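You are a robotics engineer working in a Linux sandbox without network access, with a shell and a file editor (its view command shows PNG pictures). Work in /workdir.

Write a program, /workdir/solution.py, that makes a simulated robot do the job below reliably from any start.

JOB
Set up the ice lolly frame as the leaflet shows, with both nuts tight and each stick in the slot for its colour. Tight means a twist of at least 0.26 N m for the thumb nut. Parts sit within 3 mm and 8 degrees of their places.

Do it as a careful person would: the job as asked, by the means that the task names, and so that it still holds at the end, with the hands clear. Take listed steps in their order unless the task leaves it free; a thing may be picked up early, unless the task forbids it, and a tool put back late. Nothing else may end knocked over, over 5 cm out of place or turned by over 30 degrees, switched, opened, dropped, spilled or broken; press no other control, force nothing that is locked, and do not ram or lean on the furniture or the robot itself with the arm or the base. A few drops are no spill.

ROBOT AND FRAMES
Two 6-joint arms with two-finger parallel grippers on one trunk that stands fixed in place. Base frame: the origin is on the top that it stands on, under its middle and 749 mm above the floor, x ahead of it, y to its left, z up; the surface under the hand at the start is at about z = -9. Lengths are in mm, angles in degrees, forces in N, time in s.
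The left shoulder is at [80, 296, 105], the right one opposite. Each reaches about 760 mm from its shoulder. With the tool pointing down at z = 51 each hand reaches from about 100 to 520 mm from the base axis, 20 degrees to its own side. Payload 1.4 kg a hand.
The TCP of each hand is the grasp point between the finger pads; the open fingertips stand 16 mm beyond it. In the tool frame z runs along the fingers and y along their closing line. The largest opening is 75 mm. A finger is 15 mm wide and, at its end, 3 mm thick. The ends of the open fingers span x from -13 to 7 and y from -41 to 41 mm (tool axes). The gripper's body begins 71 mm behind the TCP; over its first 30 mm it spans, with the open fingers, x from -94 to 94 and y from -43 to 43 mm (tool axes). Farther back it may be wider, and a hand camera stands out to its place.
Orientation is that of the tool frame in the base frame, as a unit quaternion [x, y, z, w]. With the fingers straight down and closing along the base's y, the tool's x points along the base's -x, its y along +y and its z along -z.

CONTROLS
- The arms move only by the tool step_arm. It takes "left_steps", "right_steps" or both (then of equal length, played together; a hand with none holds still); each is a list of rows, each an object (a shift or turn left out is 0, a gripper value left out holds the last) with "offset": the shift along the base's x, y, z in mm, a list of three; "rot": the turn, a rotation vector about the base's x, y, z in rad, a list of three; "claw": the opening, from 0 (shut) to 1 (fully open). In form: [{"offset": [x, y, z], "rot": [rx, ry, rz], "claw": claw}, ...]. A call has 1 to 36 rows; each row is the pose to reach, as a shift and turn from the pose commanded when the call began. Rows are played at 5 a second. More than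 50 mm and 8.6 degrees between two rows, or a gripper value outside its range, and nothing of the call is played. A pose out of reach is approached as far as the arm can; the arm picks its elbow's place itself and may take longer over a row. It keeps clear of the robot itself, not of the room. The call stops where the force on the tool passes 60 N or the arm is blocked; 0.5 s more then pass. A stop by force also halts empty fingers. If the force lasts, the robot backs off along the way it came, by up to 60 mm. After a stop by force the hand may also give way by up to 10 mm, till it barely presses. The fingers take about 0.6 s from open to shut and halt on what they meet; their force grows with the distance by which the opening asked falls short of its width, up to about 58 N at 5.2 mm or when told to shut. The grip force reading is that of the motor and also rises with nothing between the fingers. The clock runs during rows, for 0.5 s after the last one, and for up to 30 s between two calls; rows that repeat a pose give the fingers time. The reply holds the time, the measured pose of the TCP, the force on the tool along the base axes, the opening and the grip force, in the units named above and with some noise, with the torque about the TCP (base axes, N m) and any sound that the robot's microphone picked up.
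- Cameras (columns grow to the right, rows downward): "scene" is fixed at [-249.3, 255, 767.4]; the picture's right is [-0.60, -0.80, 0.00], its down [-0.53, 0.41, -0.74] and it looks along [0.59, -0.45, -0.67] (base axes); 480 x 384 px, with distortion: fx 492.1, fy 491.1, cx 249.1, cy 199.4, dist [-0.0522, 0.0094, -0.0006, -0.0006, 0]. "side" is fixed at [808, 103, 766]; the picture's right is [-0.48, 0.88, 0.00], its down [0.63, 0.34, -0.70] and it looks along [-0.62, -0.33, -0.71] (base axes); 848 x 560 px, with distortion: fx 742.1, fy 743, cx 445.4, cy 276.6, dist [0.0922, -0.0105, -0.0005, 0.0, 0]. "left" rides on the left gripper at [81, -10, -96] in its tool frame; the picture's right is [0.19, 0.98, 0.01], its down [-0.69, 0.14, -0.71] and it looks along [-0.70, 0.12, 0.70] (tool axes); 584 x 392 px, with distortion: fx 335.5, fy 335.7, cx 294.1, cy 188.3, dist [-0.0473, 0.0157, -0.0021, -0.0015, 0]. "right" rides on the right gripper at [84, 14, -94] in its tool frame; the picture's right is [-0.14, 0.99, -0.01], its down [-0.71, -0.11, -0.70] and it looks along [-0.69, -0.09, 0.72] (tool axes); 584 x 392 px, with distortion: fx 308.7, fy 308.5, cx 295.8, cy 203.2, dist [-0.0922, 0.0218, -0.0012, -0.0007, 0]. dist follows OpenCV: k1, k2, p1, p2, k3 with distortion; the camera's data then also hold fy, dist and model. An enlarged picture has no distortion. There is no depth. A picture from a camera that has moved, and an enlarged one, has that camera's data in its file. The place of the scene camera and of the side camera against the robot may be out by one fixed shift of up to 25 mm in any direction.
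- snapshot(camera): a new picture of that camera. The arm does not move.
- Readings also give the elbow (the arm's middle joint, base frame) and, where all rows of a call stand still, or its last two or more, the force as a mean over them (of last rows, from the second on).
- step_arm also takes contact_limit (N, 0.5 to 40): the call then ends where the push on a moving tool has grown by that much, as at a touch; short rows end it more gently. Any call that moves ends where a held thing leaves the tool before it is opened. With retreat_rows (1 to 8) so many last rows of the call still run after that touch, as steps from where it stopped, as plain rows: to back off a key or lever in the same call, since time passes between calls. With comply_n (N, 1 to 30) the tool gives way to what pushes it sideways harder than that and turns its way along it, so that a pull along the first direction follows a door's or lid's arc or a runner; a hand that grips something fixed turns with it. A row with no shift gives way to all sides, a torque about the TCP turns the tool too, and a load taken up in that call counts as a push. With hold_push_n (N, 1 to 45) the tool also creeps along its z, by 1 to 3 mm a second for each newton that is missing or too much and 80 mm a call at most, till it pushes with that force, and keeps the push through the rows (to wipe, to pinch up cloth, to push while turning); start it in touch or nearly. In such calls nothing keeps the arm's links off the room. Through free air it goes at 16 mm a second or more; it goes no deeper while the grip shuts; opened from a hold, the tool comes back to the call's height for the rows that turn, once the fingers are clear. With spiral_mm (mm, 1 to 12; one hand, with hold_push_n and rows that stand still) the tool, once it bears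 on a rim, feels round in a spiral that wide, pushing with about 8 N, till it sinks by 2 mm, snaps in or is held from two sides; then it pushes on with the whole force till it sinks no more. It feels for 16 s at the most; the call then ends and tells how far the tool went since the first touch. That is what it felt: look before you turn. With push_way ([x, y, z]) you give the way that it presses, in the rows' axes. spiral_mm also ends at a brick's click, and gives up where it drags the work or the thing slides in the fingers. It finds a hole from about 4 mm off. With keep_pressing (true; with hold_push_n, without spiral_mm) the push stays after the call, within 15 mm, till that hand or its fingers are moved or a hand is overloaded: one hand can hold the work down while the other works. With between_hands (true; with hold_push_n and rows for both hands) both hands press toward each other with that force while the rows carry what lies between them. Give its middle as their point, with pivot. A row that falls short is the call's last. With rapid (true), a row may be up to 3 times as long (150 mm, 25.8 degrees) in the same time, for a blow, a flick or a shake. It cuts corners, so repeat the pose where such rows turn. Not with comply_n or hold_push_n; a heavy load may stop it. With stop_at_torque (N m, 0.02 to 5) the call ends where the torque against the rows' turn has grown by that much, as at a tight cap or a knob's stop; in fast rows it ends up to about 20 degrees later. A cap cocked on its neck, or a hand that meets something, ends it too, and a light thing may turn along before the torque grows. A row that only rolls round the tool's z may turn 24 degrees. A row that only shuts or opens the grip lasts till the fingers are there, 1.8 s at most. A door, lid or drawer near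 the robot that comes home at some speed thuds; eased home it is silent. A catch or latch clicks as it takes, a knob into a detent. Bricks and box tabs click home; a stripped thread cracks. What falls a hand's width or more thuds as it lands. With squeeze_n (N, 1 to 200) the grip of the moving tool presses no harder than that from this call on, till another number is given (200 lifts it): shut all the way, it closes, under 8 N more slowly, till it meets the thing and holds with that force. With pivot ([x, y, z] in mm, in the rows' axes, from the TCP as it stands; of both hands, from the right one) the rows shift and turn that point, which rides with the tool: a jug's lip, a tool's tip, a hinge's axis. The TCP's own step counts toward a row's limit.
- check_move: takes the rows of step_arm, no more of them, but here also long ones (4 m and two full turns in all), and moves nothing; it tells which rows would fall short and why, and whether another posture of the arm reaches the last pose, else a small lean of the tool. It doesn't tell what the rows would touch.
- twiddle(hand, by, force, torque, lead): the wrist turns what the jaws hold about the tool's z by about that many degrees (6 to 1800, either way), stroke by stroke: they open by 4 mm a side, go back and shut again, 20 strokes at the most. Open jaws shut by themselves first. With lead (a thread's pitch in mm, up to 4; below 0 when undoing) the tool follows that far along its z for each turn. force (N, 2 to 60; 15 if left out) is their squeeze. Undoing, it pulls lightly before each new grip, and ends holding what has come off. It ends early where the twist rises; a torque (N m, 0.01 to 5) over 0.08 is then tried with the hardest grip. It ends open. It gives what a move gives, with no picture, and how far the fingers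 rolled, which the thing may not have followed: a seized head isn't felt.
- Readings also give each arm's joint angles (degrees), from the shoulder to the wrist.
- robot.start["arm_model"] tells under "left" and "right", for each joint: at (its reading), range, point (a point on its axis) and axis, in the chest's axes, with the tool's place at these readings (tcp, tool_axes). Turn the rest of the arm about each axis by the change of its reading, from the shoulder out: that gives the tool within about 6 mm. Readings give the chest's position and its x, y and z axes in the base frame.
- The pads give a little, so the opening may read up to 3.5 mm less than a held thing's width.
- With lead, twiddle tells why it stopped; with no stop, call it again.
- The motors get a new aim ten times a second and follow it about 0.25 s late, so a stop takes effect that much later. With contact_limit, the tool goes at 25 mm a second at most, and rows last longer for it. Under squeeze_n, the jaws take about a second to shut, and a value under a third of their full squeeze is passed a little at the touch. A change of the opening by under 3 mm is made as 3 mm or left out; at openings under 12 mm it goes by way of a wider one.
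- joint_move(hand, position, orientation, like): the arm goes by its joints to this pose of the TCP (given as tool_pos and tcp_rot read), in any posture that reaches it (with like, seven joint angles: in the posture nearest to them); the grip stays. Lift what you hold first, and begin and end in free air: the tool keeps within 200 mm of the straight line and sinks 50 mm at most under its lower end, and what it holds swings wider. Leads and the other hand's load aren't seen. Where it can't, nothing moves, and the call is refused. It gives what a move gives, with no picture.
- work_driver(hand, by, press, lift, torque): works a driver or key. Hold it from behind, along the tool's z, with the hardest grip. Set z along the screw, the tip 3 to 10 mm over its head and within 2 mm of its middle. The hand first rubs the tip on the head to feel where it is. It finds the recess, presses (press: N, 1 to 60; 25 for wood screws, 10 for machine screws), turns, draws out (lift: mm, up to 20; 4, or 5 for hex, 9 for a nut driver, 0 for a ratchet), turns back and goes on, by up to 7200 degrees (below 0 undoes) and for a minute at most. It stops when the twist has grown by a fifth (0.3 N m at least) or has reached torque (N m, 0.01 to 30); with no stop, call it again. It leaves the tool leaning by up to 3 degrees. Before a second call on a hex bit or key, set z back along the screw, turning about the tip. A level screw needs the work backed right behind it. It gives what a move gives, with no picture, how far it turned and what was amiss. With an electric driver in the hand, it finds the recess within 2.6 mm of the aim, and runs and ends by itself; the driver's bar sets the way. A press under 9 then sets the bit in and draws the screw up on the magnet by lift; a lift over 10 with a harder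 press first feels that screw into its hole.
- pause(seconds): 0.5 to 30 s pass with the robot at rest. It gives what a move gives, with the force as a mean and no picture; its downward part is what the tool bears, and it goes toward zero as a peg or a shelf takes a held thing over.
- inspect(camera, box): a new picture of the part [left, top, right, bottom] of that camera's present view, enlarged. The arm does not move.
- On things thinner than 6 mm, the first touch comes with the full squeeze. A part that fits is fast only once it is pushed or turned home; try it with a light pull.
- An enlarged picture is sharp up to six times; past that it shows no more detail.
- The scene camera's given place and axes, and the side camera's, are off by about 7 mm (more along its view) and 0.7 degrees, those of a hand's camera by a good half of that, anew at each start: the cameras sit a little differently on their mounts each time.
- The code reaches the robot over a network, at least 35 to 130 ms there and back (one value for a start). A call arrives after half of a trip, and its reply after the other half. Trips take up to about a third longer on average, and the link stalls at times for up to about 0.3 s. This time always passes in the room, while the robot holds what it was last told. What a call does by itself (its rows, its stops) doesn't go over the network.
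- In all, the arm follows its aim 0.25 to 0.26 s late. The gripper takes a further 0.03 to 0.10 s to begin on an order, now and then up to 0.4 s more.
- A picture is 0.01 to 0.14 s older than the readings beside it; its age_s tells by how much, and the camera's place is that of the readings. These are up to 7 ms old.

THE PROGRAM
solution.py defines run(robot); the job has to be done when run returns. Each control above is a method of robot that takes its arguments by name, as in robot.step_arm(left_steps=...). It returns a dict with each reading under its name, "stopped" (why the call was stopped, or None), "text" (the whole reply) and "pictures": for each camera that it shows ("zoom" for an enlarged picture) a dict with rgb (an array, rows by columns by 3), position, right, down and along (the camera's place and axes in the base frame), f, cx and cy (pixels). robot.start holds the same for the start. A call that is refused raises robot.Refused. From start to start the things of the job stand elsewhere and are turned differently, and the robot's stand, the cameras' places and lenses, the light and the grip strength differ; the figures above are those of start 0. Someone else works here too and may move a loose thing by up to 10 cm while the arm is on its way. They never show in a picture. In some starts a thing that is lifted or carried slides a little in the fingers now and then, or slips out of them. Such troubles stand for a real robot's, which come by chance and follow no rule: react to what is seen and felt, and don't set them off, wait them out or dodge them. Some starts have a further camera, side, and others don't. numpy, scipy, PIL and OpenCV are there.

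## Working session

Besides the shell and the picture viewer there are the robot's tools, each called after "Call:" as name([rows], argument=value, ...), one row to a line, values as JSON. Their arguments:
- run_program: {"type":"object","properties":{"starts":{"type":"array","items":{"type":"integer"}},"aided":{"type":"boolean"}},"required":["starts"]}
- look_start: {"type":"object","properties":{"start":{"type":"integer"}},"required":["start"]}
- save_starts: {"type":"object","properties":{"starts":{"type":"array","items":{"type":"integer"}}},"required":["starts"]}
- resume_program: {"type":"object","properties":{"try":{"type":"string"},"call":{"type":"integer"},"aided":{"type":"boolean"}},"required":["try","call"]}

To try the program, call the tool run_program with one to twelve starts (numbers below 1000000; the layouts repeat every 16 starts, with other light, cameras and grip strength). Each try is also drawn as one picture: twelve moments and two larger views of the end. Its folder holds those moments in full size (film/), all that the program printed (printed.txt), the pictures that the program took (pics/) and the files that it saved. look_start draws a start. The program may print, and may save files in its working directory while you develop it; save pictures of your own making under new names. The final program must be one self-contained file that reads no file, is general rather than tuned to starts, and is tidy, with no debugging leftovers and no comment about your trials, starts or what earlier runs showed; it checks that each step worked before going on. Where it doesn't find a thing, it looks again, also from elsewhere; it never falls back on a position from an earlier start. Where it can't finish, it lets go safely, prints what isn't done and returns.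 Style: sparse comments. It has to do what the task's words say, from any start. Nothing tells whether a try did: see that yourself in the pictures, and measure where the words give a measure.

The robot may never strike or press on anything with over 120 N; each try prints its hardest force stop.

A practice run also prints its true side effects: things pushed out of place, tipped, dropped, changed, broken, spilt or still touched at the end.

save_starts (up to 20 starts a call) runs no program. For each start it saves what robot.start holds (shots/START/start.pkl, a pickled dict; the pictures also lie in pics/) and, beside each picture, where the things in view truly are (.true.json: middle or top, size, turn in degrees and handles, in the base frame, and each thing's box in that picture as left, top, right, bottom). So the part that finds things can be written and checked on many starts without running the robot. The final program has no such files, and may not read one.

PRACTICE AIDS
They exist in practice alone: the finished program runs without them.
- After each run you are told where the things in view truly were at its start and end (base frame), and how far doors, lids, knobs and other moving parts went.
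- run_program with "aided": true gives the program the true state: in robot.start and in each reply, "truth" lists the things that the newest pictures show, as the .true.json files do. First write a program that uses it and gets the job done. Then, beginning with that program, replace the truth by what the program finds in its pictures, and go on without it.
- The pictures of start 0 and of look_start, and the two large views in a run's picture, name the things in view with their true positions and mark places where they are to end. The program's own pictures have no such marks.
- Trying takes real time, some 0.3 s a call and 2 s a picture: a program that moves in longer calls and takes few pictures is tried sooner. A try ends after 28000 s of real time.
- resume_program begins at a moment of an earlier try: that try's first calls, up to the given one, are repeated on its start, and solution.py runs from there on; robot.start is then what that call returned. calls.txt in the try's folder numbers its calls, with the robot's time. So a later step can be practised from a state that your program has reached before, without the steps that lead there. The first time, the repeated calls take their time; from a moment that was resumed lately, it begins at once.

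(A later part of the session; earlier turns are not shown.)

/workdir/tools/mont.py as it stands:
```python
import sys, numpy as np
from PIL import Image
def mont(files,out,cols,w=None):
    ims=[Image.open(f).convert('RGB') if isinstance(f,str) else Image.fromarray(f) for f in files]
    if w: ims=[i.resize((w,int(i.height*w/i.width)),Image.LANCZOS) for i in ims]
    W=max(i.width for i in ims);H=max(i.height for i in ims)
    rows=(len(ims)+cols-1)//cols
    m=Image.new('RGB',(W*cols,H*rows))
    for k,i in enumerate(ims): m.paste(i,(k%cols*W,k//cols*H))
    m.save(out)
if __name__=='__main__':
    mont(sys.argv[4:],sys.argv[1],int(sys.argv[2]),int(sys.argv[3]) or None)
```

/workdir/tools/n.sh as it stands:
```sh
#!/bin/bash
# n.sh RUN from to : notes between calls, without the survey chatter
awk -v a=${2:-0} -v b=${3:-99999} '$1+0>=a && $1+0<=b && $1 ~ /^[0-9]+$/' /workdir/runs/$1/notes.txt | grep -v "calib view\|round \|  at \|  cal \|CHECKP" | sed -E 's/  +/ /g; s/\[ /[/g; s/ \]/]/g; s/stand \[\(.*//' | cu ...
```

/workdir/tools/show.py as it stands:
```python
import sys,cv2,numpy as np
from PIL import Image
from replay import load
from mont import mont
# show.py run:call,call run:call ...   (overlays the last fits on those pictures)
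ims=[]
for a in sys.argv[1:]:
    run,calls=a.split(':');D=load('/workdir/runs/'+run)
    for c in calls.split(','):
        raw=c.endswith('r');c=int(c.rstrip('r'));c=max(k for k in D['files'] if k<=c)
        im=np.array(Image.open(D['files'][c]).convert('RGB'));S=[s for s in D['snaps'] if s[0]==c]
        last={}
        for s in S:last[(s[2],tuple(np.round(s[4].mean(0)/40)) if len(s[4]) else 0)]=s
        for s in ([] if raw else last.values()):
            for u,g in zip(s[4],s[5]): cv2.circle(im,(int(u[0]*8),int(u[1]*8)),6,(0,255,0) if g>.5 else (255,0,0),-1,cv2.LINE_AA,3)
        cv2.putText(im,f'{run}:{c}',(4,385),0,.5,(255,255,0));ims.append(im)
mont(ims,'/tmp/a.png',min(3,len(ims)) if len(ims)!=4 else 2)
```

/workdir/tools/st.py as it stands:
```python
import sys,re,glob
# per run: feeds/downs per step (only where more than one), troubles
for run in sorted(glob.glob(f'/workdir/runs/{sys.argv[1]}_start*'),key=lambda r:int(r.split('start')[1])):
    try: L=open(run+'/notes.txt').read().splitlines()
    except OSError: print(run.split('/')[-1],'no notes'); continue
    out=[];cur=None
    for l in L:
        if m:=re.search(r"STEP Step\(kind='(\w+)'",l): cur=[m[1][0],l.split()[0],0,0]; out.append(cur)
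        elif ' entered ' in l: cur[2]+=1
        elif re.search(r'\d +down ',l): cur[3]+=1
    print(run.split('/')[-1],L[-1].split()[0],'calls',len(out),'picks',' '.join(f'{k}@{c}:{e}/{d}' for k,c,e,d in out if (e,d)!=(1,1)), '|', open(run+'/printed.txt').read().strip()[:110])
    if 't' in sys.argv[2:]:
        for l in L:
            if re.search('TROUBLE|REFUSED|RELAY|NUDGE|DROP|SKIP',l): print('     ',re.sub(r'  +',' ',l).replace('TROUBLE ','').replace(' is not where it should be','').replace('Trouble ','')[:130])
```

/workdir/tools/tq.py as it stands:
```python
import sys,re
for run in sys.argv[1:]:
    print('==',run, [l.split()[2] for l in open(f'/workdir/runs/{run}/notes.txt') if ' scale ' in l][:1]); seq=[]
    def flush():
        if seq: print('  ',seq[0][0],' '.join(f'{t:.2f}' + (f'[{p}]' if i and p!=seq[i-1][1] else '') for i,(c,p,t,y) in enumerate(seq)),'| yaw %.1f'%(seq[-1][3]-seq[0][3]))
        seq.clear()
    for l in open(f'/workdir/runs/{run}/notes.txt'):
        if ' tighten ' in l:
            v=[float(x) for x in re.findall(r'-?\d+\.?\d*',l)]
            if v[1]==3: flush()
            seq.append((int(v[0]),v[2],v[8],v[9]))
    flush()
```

Call:
run_program(starts=[21,22,29,25,26,30,20,27], aided=true)

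```text
start 21: the program ran to its end; ended at 318 s after 170 calls; force stops 0; side effects: none; picture: runs/020_start21/film.png
truly, at the start (base frame, mm): mould stand middle [307.0, -234.0, 50.0], turned -93.0 degrees; mould rack middle [198.0, -228.0, -2.0], turned -82.0 degrees; slotted cover middle [420.0, -188.0, -2.0], turned -91.0 degrees; lolly mould middle [207.0, -26.0, 31.0], turned -92.0 degrees; red stick middle [222.0, -444.0, 49.0], turned -90.0 degrees; lolly mould middle [323.0, 113.0, 31.0], turned -101.0 degrees; green stick middle [291.0, -444.0, 49.0], turned -90.0 degrees; lolly mould middle [267.0, -18.0, 31.0], turned -71.0 degrees; yellow stick middle [358.0, -443.0, 49.0], turned -90.0 degrees; lolly mould middle [186.0, 58.0, 31.0], turned -93.0 degrees; yellow stick middle [394.0, -443.0, 49.0], turned -90.0 degrees; lolly mould middle [333.0, -21.0, 31.0], turned -90.0 degrees; green stick middle [325.0, -443.0, 49.0], turned -90.0 degrees; lolly mould middle [460.0, 58.0, 31.0], turned -72.0 degrees; red stick middle [254.0, -444.0, 49.0], turned -90.0 degrees; thumb nut middle [232.0, -565.0, 1.0], turned -92.0 degrees
truly, at the end (base frame, mm): mould stand middle [307.0, -234.0, 50.0], turned -93.0 degrees; mould rack middle [130.0, -195.0, -2.0], turned -84.0 degrees; slotted cover middle [420.0, -188.0, -2.0], turned -91.0 degrees; lolly mould middle [207.0, -26.0, 31.0], turned -92.0 degrees; red stick middle [222.0, -444.0, 49.0], turned -90.0 degrees; lolly mould middle [323.0, 113.0, 31.0], turned -101.0 degrees; green stick middle [291.0, -444.0, 49.0], turned -90.0 degrees; lolly mould middle [267.0, -18.0, 31.0], turned -71.0 degrees; yellow stick middle [358.0, -443.0, 49.0], turned -90.0 degrees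; lolly mould middle [186.0, 58.0, 31.0], turned -93.0 degrees; yellow stick middle [394.0, -443.0, 49.0], turned -90.0 degrees; lolly mould middle [333.0, -21.0, 31.0], turned -90.0 degrees; green stick middle [325.0, -443.0, 49.0], turned -90.0 degrees; lolly mould middle [460.0, 58.0, 31.0], turned -72.0 degrees; red stick middle [254.0, -444.0, 49.0], turned -90.0 degrees; thumb nut middle [232.0, -565.0, 1.0], turned -92.0 degrees
Stopped: the rack cannot be taken up where it lies. Not done: rack (1), mould (6), cover (1), nut (2), tightening of the nuts (1), stick (6).

start 22: the program ran to its end; ended at 1211 s after 655 calls; force stops 0; side effects: none; picture: runs/020_start22/film.png
truly, at the start (base frame, mm): mould stand middle [315.0, -207.0, 53.0], turned -87.0 degrees; mould rack middle [209.0, -203.0, -1.0], turned -94.0 degrees; slotted cover middle [401.0, -211.0, -1.0], turned -91.0 degrees; lolly mould middle [120.0, -33.0, 33.0], turned -109.0 degrees; yellow stick middle [317.0, -425.0, 51.0], turned -93.0 degrees; lolly mould middle [113.0, 37.0, 33.0], turned -120.0 degrees; green stick middle [248.0, -421.0, 51.0], turned -93.0 degrees; lolly mould middle [251.0, -1.0, 33.0], turned -112.0 degrees; red stick middle [178.0, -418.0, 51.0], turned -93.0 degrees; lolly mould middle [234.0, 68.0, 33.0], turned -103.0 degrees; red stick middle [213.0, -420.0, 51.0], turned -93.0 degrees; lolly mould middle [400.0, 26.0, 33.0], turned -101.0 degrees; green stick middle [282.0, -423.0, 51.0], turned -93.0 degrees; lolly mould middle [318.0, 102.0, 33.0], turned -115.0 degrees; yellow stick middle [352.0, -427.0, 51.0], turned -93.0 degrees; thumb nut middle [116.0, -485.0, 2.0], turned -80.0 degrees
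truly, at the end (base frame, mm): mould stand middle [315.0, -207.0, 53.0], turned -87.0 degrees; mould rack middle [315.0, -207.0, 65.0], turned -87.0 degrees; slotted cover middle [316.0, -207.0, 92.0], turned -87.0 degrees; lolly mould middle [320.0, -314.0, 48.0], turned -116.0 degrees; yellow stick middle [416.0, -346.0, 1.0], turned 142.0 degrees; lolly mould middle [316.0, -229.0, 48.0], turned -139.0 degrees; green stick middle [313.0, -143.0, 85.0], turned -87.0 degrees; lolly mould middle [301.0, -227.0, 112.0], turned 132.0 degrees; red stick middle [198.0, -314.0, 1.0], turned -77.0 degrees; lolly mould middle [318.0, -272.0, 48.0], turned -102.0 degrees; red stick middle [211.0, -123.0, 2.0], turned -52.0 degrees; lolly mould middle [312.0, -144.0, 48.0], turned -104.0 degrees; green stick middle [320.0, -271.0, 85.0], turned -87.0 degrees; lolly mould middle [314.0, -186.0, 48.0], turned -119.0 degrees; yellow stick middle [311.0, -100.0, 85.0], turned -87.0 degrees; thumb nut middle [308.0, -61.0, 111.0], turned -128.0 degrees
The frame is set up.

start 29: the program ran to its end; ended at 1888 s after 962 calls; force stops 0; side effects: none; picture: runs/020_start29/film.png
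truly, at the start (base frame, mm): mould stand middle [290.0, -187.0, 54.0], turned -91.0 degrees; mould rack middle [195.0, -186.0, -1.0], turned -91.0 degrees; slotted cover middle [391.0, -186.0, -1.0], turned -92.0 degrees; lolly mould middle [68.0, -90.0, 34.0], turned -63.0 degrees; red stick middle [172.0, -398.0, 52.0], turned -95.0 degrees; lolly mould middle [110.0, -20.0, 34.0], turned -93.0 degrees; yellow stick middle [315.0, -410.0, 52.0], turned -95.0 degrees; lolly mould middle [388.0, 22.0, 34.0], turned -86.0 degrees; green stick middle [243.0, -404.0, 52.0], turned -95.0 degrees; lolly mould middle [231.0, 134.0, 34.0], turned -111.0 degrees; green stick middle [279.0, -407.0, 52.0], turned -95.0 degrees; lolly mould middle [297.0, 27.0, 34.0], turned -80.0 degrees; yellow stick middle [351.0, -414.0, 52.0], turned -95.0 degrees; lolly mould middle [215.0, 57.0, 34.0], turned -126.0 degrees; red stick middle [207.0, -401.0, 52.0], turned -95.0 degrees; thumb nut middle [148.0, -474.0, 2.0], turned -115.0 degrees
truly, at the end (base frame, mm): mould stand middle [290.0, -187.0, 54.0], turned -91.0 degrees; mould rack middle [290.0, -188.0, 66.0], turned -91.0 degrees; slotted cover middle [289.0, -187.0, 95.0], turned -91.0 degrees; lolly mould middle [289.0, -299.0, 49.0], turned -61.0 degrees; red stick middle [149.0, -119.0, 46.0], turned -50.0 degrees; lolly mould middle [291.0, -121.0, 49.0], turned -143.0 degrees; yellow stick middle [288.0, -253.0, 87.0], turned -91.0 degrees; lolly mould middle [289.0, -211.0, 49.0], turned -89.0 degrees; green stick middle [290.0, -165.0, 87.0], turned -91.0 degrees; lolly mould middle [291.0, -167.0, 49.0], turned -108.0 degrees; green stick middle [289.0, -209.0, 87.0], turned -90.0 degrees; lolly mould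 middle [199.0, -301.0, 10.0], turned 161.0 degrees; yellow stick middle [291.0, -120.0, 87.0], turned -91.0 degrees; lolly mould middle [244.0, -162.0, 16.0], turned 142.0 degrees; red stick middle [288.0, -297.0, 87.0], turned -90.0 degrees; thumb nut middle [203.0, -585.0, 8.0], turned -53.0 degrees
The frame is set up.

start 25: the program ran to its end; ended at 2016 s after 1157 calls; force stops 0; side effects: lolly stick1 was dropped, not set down; picture: runs/020_start25/film.png
truly, at the start (base frame, mm): mould stand middle [335.0, -181.0, 48.0], turned -81.0 degrees; mould rack middle [244.0, -174.0, -2.0], turned -79.0 degrees; slotted cover middle [420.0, -159.0, -2.0], turned -82.0 degrees; lolly mould middle [204.0, 14.0, 30.0], turned -87.0 degrees; red stick middle [240.0, -389.0, 47.0], turned -90.0 degrees; lolly mould middle [111.0, -45.0, 30.0], turned -94.0 degrees; green stick middle [305.0, -389.0, 47.0], turned -90.0 degrees; lolly mould middle [292.0, 19.0, 30.0], turned -73.0 degrees; yellow stick middle [369.0, -390.0, 47.0], turned -90.0 degrees; lolly mould middle [246.0, 113.0, 30.0], turned -73.0 degrees; yellow stick middle [402.0, -390.0, 47.0], turned -90.0 degrees; lolly mould middle [414.0, 51.0, 30.0], turned -110.0 degrees; green stick middle [337.0, -389.0, 47.0], turned -90.0 degrees; lolly mould middle [311.0, 110.0, 30.0], turned -77.0 degrees; red stick middle [272.0, -389.0, 47.0], turned -90.0 degrees; thumb nut middle [160.0, -398.0, 1.0], turned -51.0 degrees
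truly, at the end (base frame, mm): mould stand middle [335.0, -181.0, 48.0], turned -82.0 degrees; mould rack middle [336.0, -181.0, 59.0], turned -82.0 degrees; slotted cover middle [335.0, -180.0, 85.0], turned 98.0 degrees; lolly mould middle [351.0, -280.0, 44.0], turned -94.0 degrees; red stick middle [320.0, -82.0, 78.0], turned -80.0 degrees; lolly mould middle [322.0, -82.0, 44.0], turned 178.0 degrees; green stick middle [392.0, -343.0, -1.0], turned 125.0 degrees; lolly mould middle [345.0, -241.0, 44.0], turned -79.0 degrees; yellow stick middle [338.0, -200.0, 78.0], turned -81.0 degrees; lolly mould middle [339.0, -201.0, 44.0], turned -82.0 degrees; yellow stick middle [332.0, -160.0, 78.0], turned -82.0 degrees; lolly mould middle [327.0, -122.0, 44.0], turned -99.0 degrees; green stick middle [343.0, -239.0, 78.0], turned -82.0 degrees; lolly mould middle [333.0, -162.0, 44.0], turned -74.0 degrees; red stick middle [326.0, -330.0, 4.0], turned -96.0 degrees; thumb nut middle [316.0, -46.0, 97.0], turned -90.0 degrees
The frame is set up.

start 26: the program ran to its end; ended at 1764 s after 819 calls; force stops 0; side effects: putu cup0 tipped; putu cup0 was pushed out of place; picture: runs/020_start26/film.png
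truly, at the start (base frame, mm): mould stand middle [331.0, -194.0, 57.0], turned -87.0 degrees; mould rack middle [229.0, -206.0, 3.0], turned -81.0 degrees; slotted cover middle [428.0, -185.0, 3.0], turned -85.0 degrees; lolly mould middle [217.0, 3.0, 37.0], turned -85.0 degrees; green stick middle [308.0, -417.0, 56.0], turned -89.0 degrees; lolly mould middle [130.0, 39.0, 37.0], turned -87.0 degrees; yellow stick middle [378.0, -416.0, 56.0], turned -89.0 degrees; lolly mould middle [285.0, 22.0, 37.0], turned -83.0 degrees; red stick middle [237.0, -419.0, 56.0], turned -89.0 degrees; lolly mould middle [401.0, 129.0, 37.0], turned -105.0 degrees; red stick middle [272.0, -418.0, 56.0], turned -89.0 degrees; lolly mould middle [412.0, 25.0, 37.0], turned -90.0 degrees; yellow stick middle [413.0, -415.0, 56.0], turned -89.0 degrees; lolly mould middle [246.0, 121.0, 37.0], turned -83.0 degrees; green stick middle [343.0, -416.0, 56.0], turned -89.0 degrees; thumb nut middle [239.0, -509.0, 6.0], turned -82.0 degrees
truly, at the end (base frame, mm): mould stand middle [332.0, -194.0, 57.0], turned -87.0 degrees; mould rack middle [331.0, -195.0, 69.0], turned -87.0 degrees; slotted cover middle [331.0, -195.0, 97.0], turned -87.0 degrees; lolly mould middle [327.0, -131.0, 52.0], turned 141.0 degrees; green stick middle [272.0, -305.0, 5.0], turned 33.0 degrees; lolly mould middle [337.0, -304.0, 52.0], turned -111.0 degrees; yellow stick middle [433.0, -317.0, 13.0], turned 54.0 degrees; lolly mould middle [324.0, -87.0, 52.0], turned -47.0 degrees; red stick middle [332.0, -217.0, 90.0], turned -86.0 degrees; lolly mould middle [332.0, -217.0, 52.0], turned -100.0 degrees; red stick middle [330.0, -173.0, 90.0], turned -89.0 degrees; lolly mould middle [334.0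, -260.0, 52.0], turned -111.0 degrees; yellow stick middle [432.0, -121.0, 5.0], turned -163.0 degrees; lolly mould middle [329.0, -174.0, 52.0], turned -81.0 degrees; green stick middle [325.0, -86.0, 90.0], turned -86.0 degrees; thumb nut middle [339.0, -342.0, 118.0], turned -118.0 degrees
The frame is set up.

start 30: the program ran to its end; ended at 2260 s after 909 calls; force stops 0; side effects: lolly stick5 was dropped, not set down; picture: runs/020_start30/film.png
truly, at the start (base frame, mm): mould stand middle [315.0, -221.0, 55.0], turned -91.0 degrees; mould rack middle [221.0, -234.0, 1.0], turned -92.0 degrees; slotted cover middle [413.0, -195.0, 1.0], turned -89.0 degrees; lolly mould middle [81.0, -84.0, 36.0], turned -110.0 degrees; green stick middle [286.0, -443.0, 54.0], turned -91.0 degrees; lolly mould middle [163.0, -17.0, 36.0], turned -86.0 degrees; yellow stick middle [354.0, -444.0, 54.0], turned -91.0 degrees; lolly mould middle [225.0, -29.0, 36.0], turned -76.0 degrees; red stick middle [216.0, -442.0, 54.0], turned -91.0 degrees; lolly mould middle [279.0, 60.0, 36.0], turned -93.0 degrees; red stick middle [249.0, -442.0, 54.0], turned -91.0 degrees; lolly mould middle [287.0, -1.0, 36.0], turned -89.0 degrees; yellow stick middle [391.0, -445.0, 54.0], turned -91.0 degrees; lolly mould middle [389.0, 43.0, 36.0], turned -80.0 degrees; green stick middle [321.0, -444.0, 54.0], turned -91.0 degrees; thumb nut middle [121.0, -438.0, 4.0], turned -92.0 degrees
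truly, at the end (base frame, mm): mould stand middle [315.0, -221.0, 55.0], turned -91.0 degrees; mould rack middle [314.0, -221.0, 67.0], turned -91.0 degrees; slotted cover middle [314.0, -221.0, 95.0], turned -91.0 degrees; lolly mould middle [315.0, -155.0, 50.0], turned -40.0 degrees; green stick middle [285.0, -444.0, 54.0], turned -90.0 degrees; lolly mould middle [313.0, -200.0, 50.0], turned -57.0 degrees; yellow stick middle [314.0, -156.0, 88.0], turned -90.0 degrees; lolly mould middle [313.0, -329.0, 50.0], turned -71.0 degrees; red stick middle [217.0, -442.0, 54.0], turned -91.0 degrees; lolly mould middle [350.0, 118.0, 13.0], turned 142.0 degrees; red stick middle [146.0, -286.0, 3.0], turned -72.0 degrees; lolly mould middle [313.0, -287.0, 50.0], turned -111.0 degrees; yellow stick middle [414.0, -176.0, 4.0], turned 9.0 degrees; lolly mould middle [313.0, -243.0, 50.0], turned -73.0 degrees; green stick middle [320.0, -445.0, 54.0], turned -91.0 degrees; thumb nut middle [382.0, -573.0, 4.0], turned -153.0 degrees
The frame is set up.

start 20: the program ran to its end; ended at 188 s after 91 calls; force stops 0; side effects: none; picture: runs/020_start20/film.png
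truly, at the start (base frame, mm): mould stand middle [286.0, -254.0, 53.0], turned -101.0 degrees; mould rack middle [182.0, -247.0, 3.0], turned -111.0 degrees; slotted cover middle [367.0, -284.0, 3.0], turned -100.0 degrees; lolly mould middle [135.0, -48.0, 35.0], turned -112.0 degrees; red stick middle [122.0, -442.0, 52.0], turned -100.0 degrees; lolly mould middle [160.0, 26.0, 35.0], turned -100.0 degrees; yellow stick middle [251.0, -464.0, 52.0], turned -100.0 degrees; lolly mould middle [230.0, -47.0, 35.0], turned -126.0 degrees; green stick middle [187.0, -453.0, 52.0], turned -100.0 degrees; lolly mould middle [255.0, 28.0, 35.0], turned -136.0 degrees; green stick middle [219.0, -459.0, 52.0], turned -100.0 degrees; lolly mould middle [410.0, -59.0, 35.0], turned -131.0 degrees; yellow stick middle [284.0, -470.0, 52.0], turned -100.0 degrees; lolly mould middle [328.0, -1.0, 35.0], turned -92.0 degrees; red stick middle [154.0, -447.0, 52.0], turned -100.0 degrees; thumb nut middle [33.0, -515.0, 6.0], turned -102.0 degrees
truly, at the end (base frame, mm): mould stand middle [286.0, -254.0, 53.0], turned -101.0 degrees; mould rack middle [179.0, -244.0, 3.0], turned -112.0 degrees; slotted cover middle [367.0, -284.0, 3.0], turned -100.0 degrees; lolly mould middle [135.0, -48.0, 35.0], turned -112.0 degrees; red stick middle [122.0, -442.0, 52.0], turned -100.0 degrees; lolly mould middle [160.0, 26.0, 35.0], turned -100.0 degrees; yellow stick middle [251.0, -464.0, 52.0], turned -100.0 degrees; lolly mould middle [230.0, -47.0, 35.0], turned -126.0 degrees; green stick middle [187.0, -453.0, 52.0], turned -100.0 degrees; lolly mould middle [255.0, 28.0, 35.0], turned -136.0 degrees; green stick middle [219.0, -459.0, 52.0], turned -100.0 degrees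; lolly mould middle [410.0, -59.0, 35.0], turned -131.0 degrees; yellow stick middle [284.0, -470.0, 52.0], turned -100.0 degrees; lolly mould middle [328.0, -1.0, 35.0], turned -92.0 degrees; red stick middle [154.0, -447.0, 52.0], turned -100.0 degrees; thumb nut middle [33.0, -515.0, 6.0], turned -102.0 degrees
Stopped: the rack cannot be taken up where it lies. Not done: rack (1), mould (6), cover (1), nut (2), tightening of the nuts (1), stick (6).

start 27: the program ran to its end; ended at 1507 s after 734 calls; force stops 0; side effects: lolly stick5 was dropped, not set down; picture: runs/020_start27/film.png
truly, at the start (base frame, mm): mould stand middle [329.0, -212.0, 44.0], turned -92.0 degrees; mould rack middle [188.0, -213.0, -5.0], turned -106.0 degrees; slotted cover middle [422.0, -223.0, -5.0], turned -92.0 degrees; lolly mould middle [82.0, -135.0, 26.0], turned -84.0 degrees; red stick middle [70.0, -438.0, 43.0], turned -93.0 degrees; lolly mould middle [163.0, 21.0, 26.0], turned -108.0 degrees; green stick middle [136.0, -442.0, 43.0], turned -93.0 degrees; lolly mould middle [267.0, -24.0, 26.0], turned -114.0 degrees; yellow stick middle [197.0, -446.0, 43.0], turned -93.0 degrees; lolly mould middle [296.0, 61.0, 26.0], turned -89.0 degrees; yellow stick middle [229.0, -447.0, 43.0], turned -93.0 degrees; lolly mould middle [351.0, -20.0, 26.0], turned -100.0 degrees; green stick middle [165.0, -444.0, 43.0], turned -93.0 degrees; lolly mould middle [415.0, -32.0, 26.0], turned -78.0 degrees; red stick middle [102.0, -440.0, 43.0], turned -93.0 degrees; thumb nut middle [165.0, -515.0, -2.0], turned -129.0 degrees
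truly, at the end (base frame, mm): mould stand middle [330.0, -212.0, 44.0], turned -92.0 degrees; mould rack middle [329.0, -213.0, 55.0], turned -92.0 degrees; slotted cover middle [329.0, -211.0, 80.0], turned -92.0 degrees; lolly mould middle [331.0, -154.0, 40.0], turned 25.0 degrees; red stick middle [325.0, -309.0, 74.0], turned -92.0 degrees; lolly mould middle [327.0, -310.0, 40.0], turned -112.0 degrees; green stick middle [212.0, -430.0, 43.0], turned -96.0 degrees; lolly mould middle [328.0, -270.0, 40.0], turned -113.0 degrees; yellow stick middle [328.0, -230.0, 74.0], turned -92.0 degrees; lolly mould middle [330.0, -193.0, 40.0], turned -88.0 degrees; yellow stick middle [329.0, -191.0, 74.0], turned -93.0 degrees; lolly mould middle [329.0, -231.0, 40.0], turned -111.0 degrees; green stick middle [330.0, -152.0, 74.0], turned -92.0 degrees; lolly mould middle [332.0, -115.0, 40.0], turned 68.0 degrees; red stick middle [391.0, -209.0, -2.0], turned 57.0 degrees; thumb nut middle [451.0, -332.0, -2.0], turned -81.0 degrees
The frame is set up.
```

```bash
cd /workdir; for s in 20 21 22 25 26 27 29 30; do echo "== $s"; grep -E "TROUBLE|DROP|LIES|RELAY|   close|set down|REFUSED" runs/020_start$s/notes.txt | python3 -c "
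import sys,re
for l in sys.stdin:
    l=re.sub(r'  +',' ',l.strip()).replace(' is not where it should be','').replace('TROUBLE ','!')
    l=re.sub(r'(\d\d)\.\d+',r'\1',l); l=re.sub(r'\.0\b','',l)
    if 'LIES' in l: l=l.split('LIES')[0]+'LIES '+str([x for x in eval(l.split('LIES')[1]) if x[2]>2 or x[3][1]-x[3][0]<40]).replace(',','')
    if '!Lost' in l and prev: prev=False; continue
    prev='LIES' in l
    print(l[:100],end=' | ')
"; echo; done
```

```text
== 20

== 21

== 22
111 DROP mould [ 367 -197 213. ] | 114 LIES [([388 -227 19] 122 88 [-9 47])] | 147 close 0.84 [ 414 -204 24 106 32 -108] | 235 !Hopeless the mould cannot be taken up where it lies | 305 DROP nut [ 358 -474 145] | 308 LIES [([308 -61 111] -128 0 [103 120])] | 341 close 0.77 [ 426 -521 8.75 56 80 -52] | 341 !Hopeless the nut cannot be taken up where it lies | 432 !Lost the stand | 448 !Lost the stand | 451 set down [ 165 -135 0.03 0.09 0.71 130 ] [-0.4 0.7 1.3 -0.02 0.01 -0.02] | 485 close 0.89 [ 164 -154 8.67 47 97. 95] | 494 DROP red stick [ 259 -319 203] | 497 LIES [([198 -314 1] -77 87 [-9 11]) ([211 -123 2] -52 91 [-6 9])] | 526 close 0 [ 344 -365 9.02 2.94 -120 -131] | 536 close 0.26 [ 396 -406 48 124 -14 -129] | 542 close 0.45 [ 286 -396 2.43 117 -11 -126] | 555 close 0.84 [ 241 -302 7.23 72 -61 -57 ] | 555 !Hopeless the red stick cannot be taken up where it lies | 556 !Hopeless the red stick cannot be taken up where it lies | 599 DROP yellow stick [ 348 -315 201] | 602 LIES [([416 -346 1] 142 90 [-6 9])] | 635 close 0.32 [ 355 -374 11 -64 83 83] | 641 close 0.49 [ 323 -405 5.18 111 -29 -135] | 653 close 0.91 [ 440 -303 6.83 87 -28. -30] | 653 !Hopeless the yellow stick cannot be taken up where it lies | 
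== 25
91 DROP mould [ 348 -274 158] | 94 LIES [([427 -338 9] -138 84 [-12 30])] | 133 close 0.82 [ 452 -365 11 -93 43 104] | 248 RELAY 0.00 [ 274 -320 11 -72 59 80 ] | 260 set down [ 274. -320 11 -75 51 73] [-2.7 -1. 6.9 -0.12 0.04 -0.04] | 268 !Trouble the right hand met something | 346 !Trouble the cover does not go in | 387 DROP nut [ 160 -398 58] | 390 LIES [([161 -398 1] -51 0 [-6 9])] | 419 close 0.80 [ 162 -397 1.43 0.11 -0.63 -4.03] | 461 DROP nut [ 354 -378 141] | 464 LIES [([315 -46 103] -168 0 [95 110])] | 493 close 0.78 [ 340 -438 2.07 1.34 -1.8 26] | 515 !Lost the nut | 520 set down [ 244 -174 0.67 0.23 0.97 -119] [ 0.2 -0.3 0.8 -0.01 -0.04 -0.01] | 550 close 0.85 [ 245 -175 0.46 -0.2 -1.4 -119] | 910 DROP green stick [ 372 -360 217] | 913 LIES [([392 -343 -1] 125 85 [-11 10])] | 952 close 0.41 [ 363 -157 2.22 -59 72 90] | 958 close 0.22 [ 460 -294 0.97 79 -37 -49] | 972 close 0.12 [ 705 -640 1.36 -93 30 119] | 972 !Hopeless the green stick was not found again | 1028 !Trouble the yellow stick does not go in | 1113 DROP red stick [ 342 -321 232] | 1116 LIES [([326 -330 4] -96 99 [-10 18])] | 1145 close 0.31 [ 365 -302 115 15 -119 -126] | 1155 close 0.92 [ 374 -335 18 74 -80 -69] | 1155 !Hopeless the red stick cannot be taken up where it lies | 
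== 26

== 27
82 DROP mould [ 291 -259 157] | 85 LIES [([264 -182 6] 48 84 [-22 33])] | 115 close 0.28 [ 324 -154 -1.57 -0.03 -1.09 0.33] | 125 close 0.81 [ 279 -208 12 -94 40 103] | 229 DROP mould [361 -99 154] | 232 LIES [([264 -182 6] 48 84 [-22 33]) ([364 7 6] -21 84 [-22 33])] | 265 close 0.83 [340 -27 9.87 -45 76 55] | 286 RELAY 0.07 [ 168 -251 11 -53 70 59] | 300 set down [ 167 -250 12 -34 86 82] [-1.4 -1.2 0.4 -0.08 0.04 -0.01] | 370 DROP nut [ 365 -285 141] | 373 LIES [([451 -332 -2] -81 180 [-9 5])] | 402 close 0 [ 316 -271 -0.79 -0.46 -0.08 50] | 412 close 0.85 [ 332 -325 20 1.56 92 -1.49] | 440 !Hopeless the nut cannot be taken up where it lies | 452 DROP red stick [ 353 -202 227] | 456 LIES [([391 -209 -2] 57 94 [-12 8])] | 485 close 0.38 [ 297 -314 -2.73 9.65 117 132] | 495 close 0.54 [ 463 -243 4.37 -68 53 66 ] | 501 close 0.38 [469 -36 13 73 55 -68] | 513 close 0.47 [ 457 -337 6.85 73 65 -68] | 527 close 0.07 [433 210 2.29 -19 78 23] | 533 close 0.27 [599 65 6.03 3.54 87 0.54] | 533 !Hopeless the red stick was not found again | 626 DROP green stick [ 128 -441 135] | 629 LIES [] | 662 close 0.37 [ 42 -459 7.3 2.05 89 -3.12] | 668 close 0.31 [ 132 -462 13 -122 3.68 128] | 681 close 0.53 [ 181 -421 -2.97 105 -15 -130] | 687 close 0.44 [ 292 -192 -0.22 74 49 -66] | 702 close 0.24 [ 457 -651 4.46 3.45 76 -4.44] | 708 close 0.32 [ 294 -141 -0.79 72 50 -65] | 708 !Hopeless the green stick was not found again | 
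== 29
133 DROP mould [ 254 -130 197] | 136 LIES [([246 -155 16] 113 98 [-16 49])] | 169 close 0.29 [304 -97 120 -75 69 70] | 181 close 0.69 [ 261 -286 2.9 2.48 6.6 0.04] | 195 close 0.23 [ 94 310 10 52 69 -54] | 195 !Hopeless the mould was not found again | 207 DROP mould [299 -50 211] | 210 LIES [([409 -151 19] 39 88 [-8 46]) ([246 -155 16] 113 98 [-16 49])] | 239 close 0.37 [ 268 -161 -0.18 0.47 1.46 -23 ] | 249 close 0.74 [ 361 -117 23 37 81 -31 ] | 280 DROP mould [234 110 149] | 283 LIES [([409 -151 19] 39 88 [-8 46]) ([246 -155 16] 113 98 [-16 49])] | 312 close 0.84 [217 129 2.36 -0.2 0.18 -23] | 357 RELAY 0.00 [ 176 -337 13 -64 64 71] | 370 set down [ 177 -337 14 -68 57 63] [ 1.3 -0.4 3.1 -0.03 0.1 0. ] | 379 !Trouble the right hand met something | 398 !Trouble the right hand met something | 418 !Trouble the right hand met something | 437 !Trouble the right hand met something | 456 !Trouble the right hand met something | 475 !Trouble the right hand met something | 495 !Trouble the right hand met something | 515 !Trouble the right hand met something | 569 DROP nut [ 156 -534 101] | 572 LIES [([203 -585 8] -53 90 [-7 22])] | 601 close 0.41 [ 171 -702 -1.22 -4.02 -5.42 2.48] | 611 close 0.62 [ 199 -572 12 105 41 -99] | 617 close 0.59 [ 198 -573 14 104 37 -105] | 629 close 0.53 [ 161 -319 12 -3.38 84 3.51] | 635 close 0.49 [ 245 -815 22 -145 -1.45 104 ] | 649 close 0.10 [-159 -257 19 70 73 -65 ] | 656 close 0.12 [-263 -625 12 -93 50 92] | 656 !Hopeless the nut was not found again | 667 DROP nut [ 369 -448 130 ] | 670 LIES [([203 -585 8] -53 90 [-7 22])] | 699 close 0.75 [ 473 -420 -5.47 0.39 0.75 39 ] | 699 !Hopeless the nut cannot be taken up where it lies | 713 !Lost the stand | 729 !Lost the stand | 732 set down [ 134 -115 0.82 -0.19 -0.7 131] [-1.1 0. 4.8 -0.1 0.03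 0.03] | 767 close 0.41 [238 -18 5.86 68 60 -71] | 779 close 0.33 [ 81 -223 0.02 51 70 -74] | 785 close 0.38 [ 87 -296 13 -57 71 76] | 799 close 0.12 [-159 110 3.6 -56 74 81] | 805 close 0.36 [ 235 -135 10 -80 52 51] | 805 !Hopeless the red stick was not found again | 
== 30
87 DROP mould [104 -86 150] | 90 LIES [([111 -22 13] 10 84 [-10 35])] | 123 close 0.86 [119 -58 13. -72 61 81] | 156 DROP mould [ 315 -101 226] | 159 LIES [([111 -22 13] 10 84 [-10 35]) ([321 -138 87] 176 88 [61 113])] | 192 close 0.84 [329 -97 90 75 63 -79] | 224 DROP mould [275 93 142] | 227 LIES [([111 -22 13] 10 84 [-10 35]) ([321 -139 87] 176 88 [61 113]) ([350 118 13] 142 84 [-18 43 | 260 close 0.90 [328 87 12 -38 79 48] | 305 RELAY 0.09 [ 219 -384 12 -63 65 71] | 317 set down [ 218 -383 11 -71 51 55] [-2.1 0.1 0.7 -0.01 0. -0.03] | 343 !Hopeless the mould cannot be taken up where it lies | 384 DROP nut [ 265 -448 184 ] | 387 LIES [([382 -573 4] -153 180 [-4 13])] | 416 close 0.40 [ 328 -590 1.48 7.41 -2.45 31] | 426 close 0.25 [ 357 -453 14 71 71 -67] | 438 close 0.22 [ 295 -240 14 -127 3.69 123] | 444 close 0.71 [ 298 -282 21 -133 0.58 120 ] | 471 !Hopeless the nut cannot be taken up where it lies | 480 DROP green stick [ 287 -439 139] | 483 LIES [] | 516 close 0.43 [ 350 -377. -1.23 -56 66 71] | 530 close 0.39 [ 276 -452 4.12 11 83 -0.4 ] | 536 close 0.58 [ 306 -458 3.45 123 -10 -121] | 551 close 0.36 [ 350 -140 5.23 54 70 -76] | 557 close 0.26 [ 681 -680 9.86 -112 29 134] | 557 !Hopeless the green stick was not found again | 569 DROP yellow stick [ 367 -235 199] | 572 LIES [([414 -176 4] 9 92 [-5 12])] | 620 close 0.85 [ 423 -223 7.81 10 -122 -121] | 655 DROP red stick [ 310 -284. 237] | 658 LIES [([146 -286 3] -72 88 [-6 12])] | 687 close 0.27 [ 286 -260 102 0.87 -125 -126 ] | 697 close 0.50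 [ 350 -222 5.28 58 76 -72] | 703 close 0 [ 351 -191 3.45 59 66 -70 ] | 715 close 0.40 [ 336 -159 103 -8.15 121 130] | 721 close 0.13 [ 293 -413 3.55 62 68 -68] | 736 close 0.16 [ 69 -202 1.3 52 65 -67] | 742 close 0.08 [ 92 -275 -0.73 -74 54 86] | 742 !Hopeless the red stick was not found again | 751 DROP red stick [ 219 -439. 119] | 754 LIES [([146 -286 3] -72 89 [-5 11])] | 783 close 0.43 [ 346 -378 14 -6.27 124 126] | 793 close 0.41 [ 359 -459 1.54 120 0.57 -128] | 799 close 0.41 [ 331 -460 5.33 120 -1.75 -126] | 811 close 0.09 [ 357 -314 110 -72 57 81] | 817 close 0.34 [ 369 -454 -4.02 118 7.61 -133] | 832 close 0.66 [ 98 -301 8.67 54 83 80] | 832 !Hopeless the red stick cannot be taken up where it lies | 833 !Hopeless the yellow stick cannot be taken up where it lies | 840 !Lost the green stick | 851 close 0 [ 345 -360 3.44 -1.22 -122 -130 ] | 861 close 0.48 [ 390 -420 -8.83 63 -62 -73] | 867 close 0.57 [ 346 -455 7.46 -110 -12 130] | 879 close 0.53 [ 417 -426 -1.14 -119 5.83 133] | 885 close 0.41 [ 417 -421 -1.39 -117 -0.2 132] | 901 close 0.54 [ 196 -455 5.57 3.56 83 2.59] | 907 close 0.15 [ 230 -877 15 -61 71 73] | 907 !Hopeless the green stick was not found again | Traceback (most recent call last):
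  File "<string>", line 7, in <module>
    if '!Lost' in l and prev: prev=False; continue
                        ^^^^
NameError: name 'prev' is not defined
Traceback (most recent call last):
  File "<string>", line 7, in <module>
    if '!Lost' in l and prev: prev=False; continue
                        ^^^^
NameError: name 'prev' is not defined
Traceback (most recent call last):
  File "<string>", line 7, in <module>
    if '!Lost' in l and prev: prev=False; continue
                        ^^^^
NameError: name 'prev' is not defined
```

```bash
cd /workdir; tools/n.sh 020_start20 50 91 140 | cut -d']' -f1-2; tools/n.sh 020_start21 130 170 140| cut -d']' -f1-2; grep -E "TROUBLE|DROP|RELAY|set down" runs/020_start26/notes.txt | sed -E 's/  +/ /g; s/\.[0-9]+//g' | cut -c1-70 | tr '\n' '|'; echo; python3 tools/st.py 020 | cut -d'|' -f1; python3 tools/tq.py 020_start{25,27}
```

```text
51 sight rack 0.96 [-0.2 -0.39 0.14 -0. -0. 0.07]
53 sight rack 0.96 [0.01 -0.02 -0.24 0. -0. 0.01]
55 sight rack 0.96 [0.06 -0.05 -0.18 -0. -0. -0.]
55 settle 0 [-0.12 0.57 -0.49 -0.17 0.59 -0.49]
56 shut 45.80 [0.75 -0.36 -0.1 -0.17 0.16 -0.02] [0.27 -0.07 0.87 -0.01 -0.07 -0.01
57 stopped right stopped in row 7 (right hand): the held thing left the tool; the commanded pose is now the measured one
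57 TROUBLE Lost the rack is not where it should be
71 measured 0.77 [0.24 -0.25 0. 0. 0. 0.15] [0.04 0.02 0.01 0.01 0.01 0.01
77 seated 0.12 [-0.66 0.27 -0.32 0.19 1.05 -0.31]
77 TRUE mould rack [179.0, -244.0, 3.0] -112.00 tilt 0 [-2.0, 8.0
81 again rack 120 10 [0.9, 0.77, 0.67, 0.67, 0.61, 0.9, 0.77, 0.68, 0.67, 0.61]
87 close 0.88 [173.57 -242.4 -0.46 0.08 -0.47 -112.1]
87 TRUE mould rack [179.0, -244.0, 3.0] -112.00 tilt 0 [-2.0, 8.0
87 STEP Step(kind='rack', colour=None, x=0, z=64, entry=114.4) [0.0, 0.0]
87 TROUBLE Hopeless the rack cannot be taken up where it lies
87 SKIP Step(kind='rack', colour=None, x=0, z=64, entry=114.4) the rack cannot be taken up where it lies
88 Traceback (most recent call last):
91 real 199.80 cpu 38.98
131 sight rack 0.96 [-0.14 -0.21 -0.1 0. -0. 0.04]
134 settle 2 [-0.32 0.1 -6.76 -0.34 0.1 -6.74]
135 shut 48.20 [0.25 -0.55 -6.72 -0.29 0.05 0.02] [-1.26 -1.22 -0.04 0.01 -0.09 -0.02
136 stopped right stopped in row 3 (right hand): the held thing left the tool; the commanded pose is now the measured one
136 TROUBLE Lost the rack is not where it should be
150 measured 0.77 [0.25 -0.41 0. 0. -0. -0.08] [0.03 0.03 0.01 0.01 0.01 0.01
156 seated 0.21 [-2.12 -1.54 -2.7 0.05 -0.29 0.79]
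156 TRUE mould rack [130.0, -195.0, -2.0] -84.00 tilt 0 [-7.0, 3.0
160 again rack 120 10 [0.92, 0.76, 0.75, 0.81, 0.69, 0.92, 0.76, 0.81, 0.76, 0.69]
166 close 0.91 [129.59 -195.73 0.04 -0.08 -0.06 -83.69]
166 TRUE mould rack [130.0, -195.0, -2.0] -84.00 tilt 0 [-7.0, 3.0
166 STEP Step(kind='rack', colour=None, x=0, z=64, entry=114.4) [0.0, 0.0]
166 TROUBLE Hopeless the rack cannot be taken up where it lies
166 SKIP Step(kind='rack', colour=None, x=0, z=64, entry=114.4) the rack cannot be taken up where it lies
167 Traceback (most recent call last):
170 real 321.37 cpu 57.24
51 TROUBLE Lost the rack is not where it should be|100 DROP mould [229 48 202]|103 TROUBLE Lost the mould is not where it should be|173 DROP mould [ 328 -102 217]|176 TROUBLE Lost the mould is not where it should be|248 TROUBLE Trouble the right hand met something|299 TROUBLE Lost the mould is not where it should be|314 RELAY 0 [123 -33 12 58 68 -65]|327 set down [122 -34 12 70 48 -41] [ 0 -1. 6 0 0. 0]|353 RELAY 0 [ 95 -50 12 26 80 -29]|365 set down [ 94 -51 12 12 86. -45] [-0 0 3 -0 -0 -0]|439 DROP nut [ 270 -548 130]|442 TROUBLE Lost the nut is not where it should be|545 DROP green stick [ 299 -412 203]|548 TROUBLE Lost the green stick is not where it should be|621 DROP yellow stick [ 412 -314 166]|624 TROUBLE Lost the yellow stick is not where it should be|683 TROUBLE Hopeless the yellow stick was not found again|742 DROP yellow stick [ 388 -321 238]|745 TROUBLE Lost the yellow stick is not where it should be|816 TROUBLE Hopeless the yellow stick was not found again|817 TROUBLE Hopeless the green stick cannot be taken up where it lies|
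020_start20 91 calls 2 picks r@45:0/0 r@87:0/0 
020_start21 170 calls 4 picks r@44:0/0 r@63:0/0 r@121:0/0 r@166:0/0 
020_start22 655 calls 21 picks r@47:1/2 m@99:0/0 m@235:0/0 c@236:1/2 n@293:0/0 n@341:0/0 s@366:6/1 s@419:0/0 s@485:0/0 s@555:0/0 s@556:0/0 s@557:3/1 s@589:0/0 s@653:0/0 
020_start25 1157 calls 23 picks r@50:1/2 m@82:0/0 m@248:0/0 m@262:0/0 c@304:10/2 n@379:0/0 n@449:0/0 n@493:0/0 s@900:0/0 s@973:7/1 s@1103:0/0 s@1155:0/0 
020_start26 819 calls 25 picks r@45:0/0 m@90:0/0 m@163:0/0 m@242:0/0 m@297:0/0 m@314:0/0 m@353:0/0 c@390:2/1 n@428:0/0 n@499:2/2 s@536:0/0 s@610:0/0 s@732:0/0 s@817:0/0 
020_start27 734 calls 20 picks m@73:0/0 m@217:0/0 m@286:0/0 c@325:1/2 n@359:0/0 n@440:0/0 s@441:0/0 s@534:1/2 s@562:2/1 s@615:0/0 
020_start29 962 calls 27 picks r@70:1/2 m@124:0/0 m@196:0/0 m@270:0/0 m@357:0/0 m@372:0/0 m@392:0/0 m@411:0/0 m@431:0/0 m@450:0/0 m@469:0/0 m@489:0/0 m@508:0/0 c@516:2/1 n@557:0/0 n@657:0/0 n@699:0/0 s@700:0/0 s@829:3/1 s@864:3/1 s@929:2/1 
020_start30 909 calls 23 picks m@76:0/0 m@145:0/0 m@214:0/0 m@305:0/0 m@343:0/0 n@374:0/0 n@471:0/0 s@472:0/0 s@558:0/0 s@645:0/0 s@743:0/0 s@832:0/0 s@833:0/0 s@834:0/0 
== 020_start25 ['0.9484']
   636 -0.09 | yaw 0.0
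   637 0.12 0.17[1.02] 0.17[0.74] 0.19[0.98] 0.25[0.64] -0.16[4.0] | yaw 0.0
   706 0.15 0.22[9.0] 0.18[10.48] 0.23[11.62] 0.28[11.84] 0.24[11.92] 0.32[12.06] 0.26[12.22] 0.36[12.68] 0.34[12.96] 0.31[12.82] 0.34[12.66] 0.37[13.18] 0.38[12.88] 0.42[12.62] 0.46[12.4] -0.13[4.0] | yaw 0.0
   750 0.19 0.20[7.16] 0.34[8.34] 0.26[9.2] 0.31[10.02] 0.30[10.22] 0.34[10.18] 0.33[10.32] 0.32[10.26] 0.45[10.46] 0.47[10.6] 0.41[10.68] 0.48[10.7] 0.52[10.74] 0.59[10.68] -0.01[3.78] | yaw -0.6
   790 0.17 0.21[7.66] 0.21[8.62] 0.18[8.7] 0.23[8.78] 0.24[8.86] 0.29[9.14] 0.29[9.0] 0.36[9.08] 0.27[9.34] 0.30[9.9] 0.27[10.06] 0.27[9.9] 0.30[9.8] 0.33[9.74] 0.31[9.84] 0.35[10.78] 0.37[11.1] 0.47[10.96] 0.44 0.37[11.24] 0.49[11.14] 0.36[11.06] 0.44[11.56] 0.42[11.38] 0.48[11.2] 0.59[11.46] 0.73[11.14] -0.24[3.88] | yaw 0.3
   857 0.21 0.55[9.3] 0.71[10.6] | yaw -0.6
== 020_start27 ['0.9315']
```

```bash
cd /workdir; grep -B3 -H "left the tool" runs/00*/notes.txt runs/01[0-7]*/notes.txt 2>/dev/null | sed -E 's/  +/ /g' | cut -c1-110 | head; grep -H SLID runs/020*/notes.txt | sed -E 's/  +/ /g; s/runs.020_//; s/.notes.txt//' | cut -c1-110; tools/n.sh 020_start25 973 1050 120 | grep -v "sight\|stopped\|attempt\|settle" | cut -d']' -f1-2 | sed -E 's/(entered \[[^ ]+ [^ ]+ [^ ]+).*\] \[/\1] [/'
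```

```text
runs/009_start0/notes.txt-69 settle 3 [-0.3 -0.03 -0. 0.08 -0.03 0.84]
runs/009_start0/notes.txt-71 hold rack 46.00 0.91 [-0.31 0.04 0.17 -0.01 0.02 0.01] [0.16 0.06 0.21 0.34 0.08 
runs/009_start0/notes.txt-71 entered 0 [-138.56 -0.28 -6.51 137.56 0.09 -7.82] [-0.3 0.2 -1.4 0.04 0.04 -0.04]
runs/009_start0/notes.txt:72 stopped right stopped in row 6 (right hand): the held thing left the tool; the co
start22:387 hold green stick 13.60 [0.85 0.85] [ 0.33 0.22 -0.38 -1.71 -4.91 -1.37] SLID
start25:1049 hold yellow stick 12.50 [0.85 0.86] [-0.35 0.3 0.52 -0.64 -3.28 -3.49] SLID
start25:1075 hold yellow stick 12.50 [0.81 0.82] [-0.55 0.01 1.5 -1.56 -7.04 -1.41] SLID
start26:528 hold nut 26.50 [0.89 0.89] [ 0.59 0.45 -1.77 0.31 3.77 -0.07] SLID
start27:276 hold mould 29.10 [0.74 0.74] [-0.69 0.54 1.19 -0.97 -2.56 -0.04] SLID
start30:87 hold mould 31.30 [0.48 0.81] [ 0.72 0.78 -9.72 0.45 2.55 3.01] SLID
start30:331 hold mould 31.50 [0.74 0.76] [ 0.63 0.39 -1.67 -0.06 -5.56 -0.15] SLID
973 STEP Step(kind='stick', colour='yellow', x=np.float64(-21.0), z=39, entry=101) [0.0, 0.55, 0.0, 0.57]
973 pick yellow stick right [402.38 -388.83 5.69 -0.33 -0.13 90.66] tilt 20.00
982 shut 12.90 [0.62 0.22 0.39 -0.06 0.02 -0.53] [0.08 -0.14 0.1 0. 0.01 0.01
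984 hold yellow stick 12.90 [0.91 0.89] [-0.19 0.09 -0.03 -0.23 0.64 -0.21
986 hold yellow stick 12.90 [0.8 0.77] [-0.32 -0.08 -0.39 -0.12 2.8 -0.81
987 stand 0.78 [1.16 -0.28 0.53 -0. 0. 0.] [0.09 0.28 0.31 0.02 0.02 0.02
989 hold yellow stick 12.90 [0.79 0.77] [-0.76 0.44 0.1 -0.38 -0.13 -0.39
993 hold yellow stick 12.90 [0.85 0.84] [-0.5 -0.07 -0.23 -0.03 1.3 -0.54
993 entered [0.05 2.57 -0.56] [-1.7 -0.8 -0.8 0.03 0.02 0.02
995 hold yellow stick 12.50 [0.8 0.79] [-0.54 0.14 -0.32 -0.09 2.28 -0.92
1000 hold yellow stick 12.50 [0.87 0.84] [-0.32 -0.27 -0.19 -0.08 2.74 -0.63
1000 entered [-1.46 1.49 -0.75] [-1.8 -2. -1.2 -0.01 0.05 0.02
1002 hold yellow stick 12.50 [0.81 0.76] [-0.09 0.17 -0.53 -0.04 3.4 -0.69
1007 hold yellow stick 12.50 [0.86 0.83] [-0.93 0.05 -0.37 -0.5 -1.98 -0.75
1007 entered [-0.86 -5.98 -0.5] [-3.1 -0.4 0. -0.04 0.06 0.03
1009 hold yellow stick 12.50 [0.78 0.77] [-0.43 -0.13 -0.24 -0.29 1.67 -0.58
1014 hold yellow stick 12.50 [0.86 0.81] [-0.65 0.44 0.27 -0.29 0.29 -0.26
1014 entered [1.5 -0.54 -0.47] [-2.4 -2.2 -3.4 0.02 0. 0.01
1016 hold yellow stick 12.50 [0.81 0.78] [-0.47 -0.12 -0.31 -0.28 2.45 -0.69
1022 hold yellow stick 12.50 [0.87 0.83] [-1.04 0.36 -0.06 -0.29 0.24 -0.48
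1022 entered [0.15 -2.93 -0.32] [-2.9 -1.5 -1.4 0. -0.02 0.04
1024 hold yellow stick 12.50 [0.83 0.79] [-0.65 0.05 -0.1 -0.4 1.06 -0.32
1028 hold yellow stick 12.50 [0.87 0.84] [-0.99 -0.03 -0.44 -0.54 -2.16 -0.73
1028 entered [-0.86 -3.67 -0.86] [-1.2 -0.8 0.5 0.01 0.07 -0.01
1028 TROUBLE Trouble the yellow stick does not go in
1041 measured 0.64 [1.12 -0.37 0.01 0. 0.01 0.05] [0.03 0.02 0.01 0.01 0.01 0.01
1043 hold yellow stick 12.50 [0.82 0.79] [-0.59 0.45 -0.38 -0.25 2.45 -0.9
1044 stand 0.86 [1.53 0.26 0.7 -0. -0. -0.] [0.07 0.18 0.23 0.02 0.02 0.02
1046 hold yellow stick 12.50 [0.84 0.78] [-0.52 0.27 -0.44 -0.25 2.42 -0.8
1049 hold yellow stick 12.50 [0.85 0.86] [-0.35 0.3 0.52 -0.64 -3.28 -3.49
1049 entered [-0.16 -8.13 -10.8] [2.1 -0.1 2.1 0. 0.02 0.02
1050 down [0.38 -3.61 0.03 -0.52 0.26 -0.1] [-0.3 -0.4 1.5 -0.02 -0.01 -0.07
```

```bash
cd /workdir; export OMP_NUM_THREADS=1; python3 tools/show.py 020_start25:987,989,992 020_start22:380,382,385
```

```text
(no output)
```

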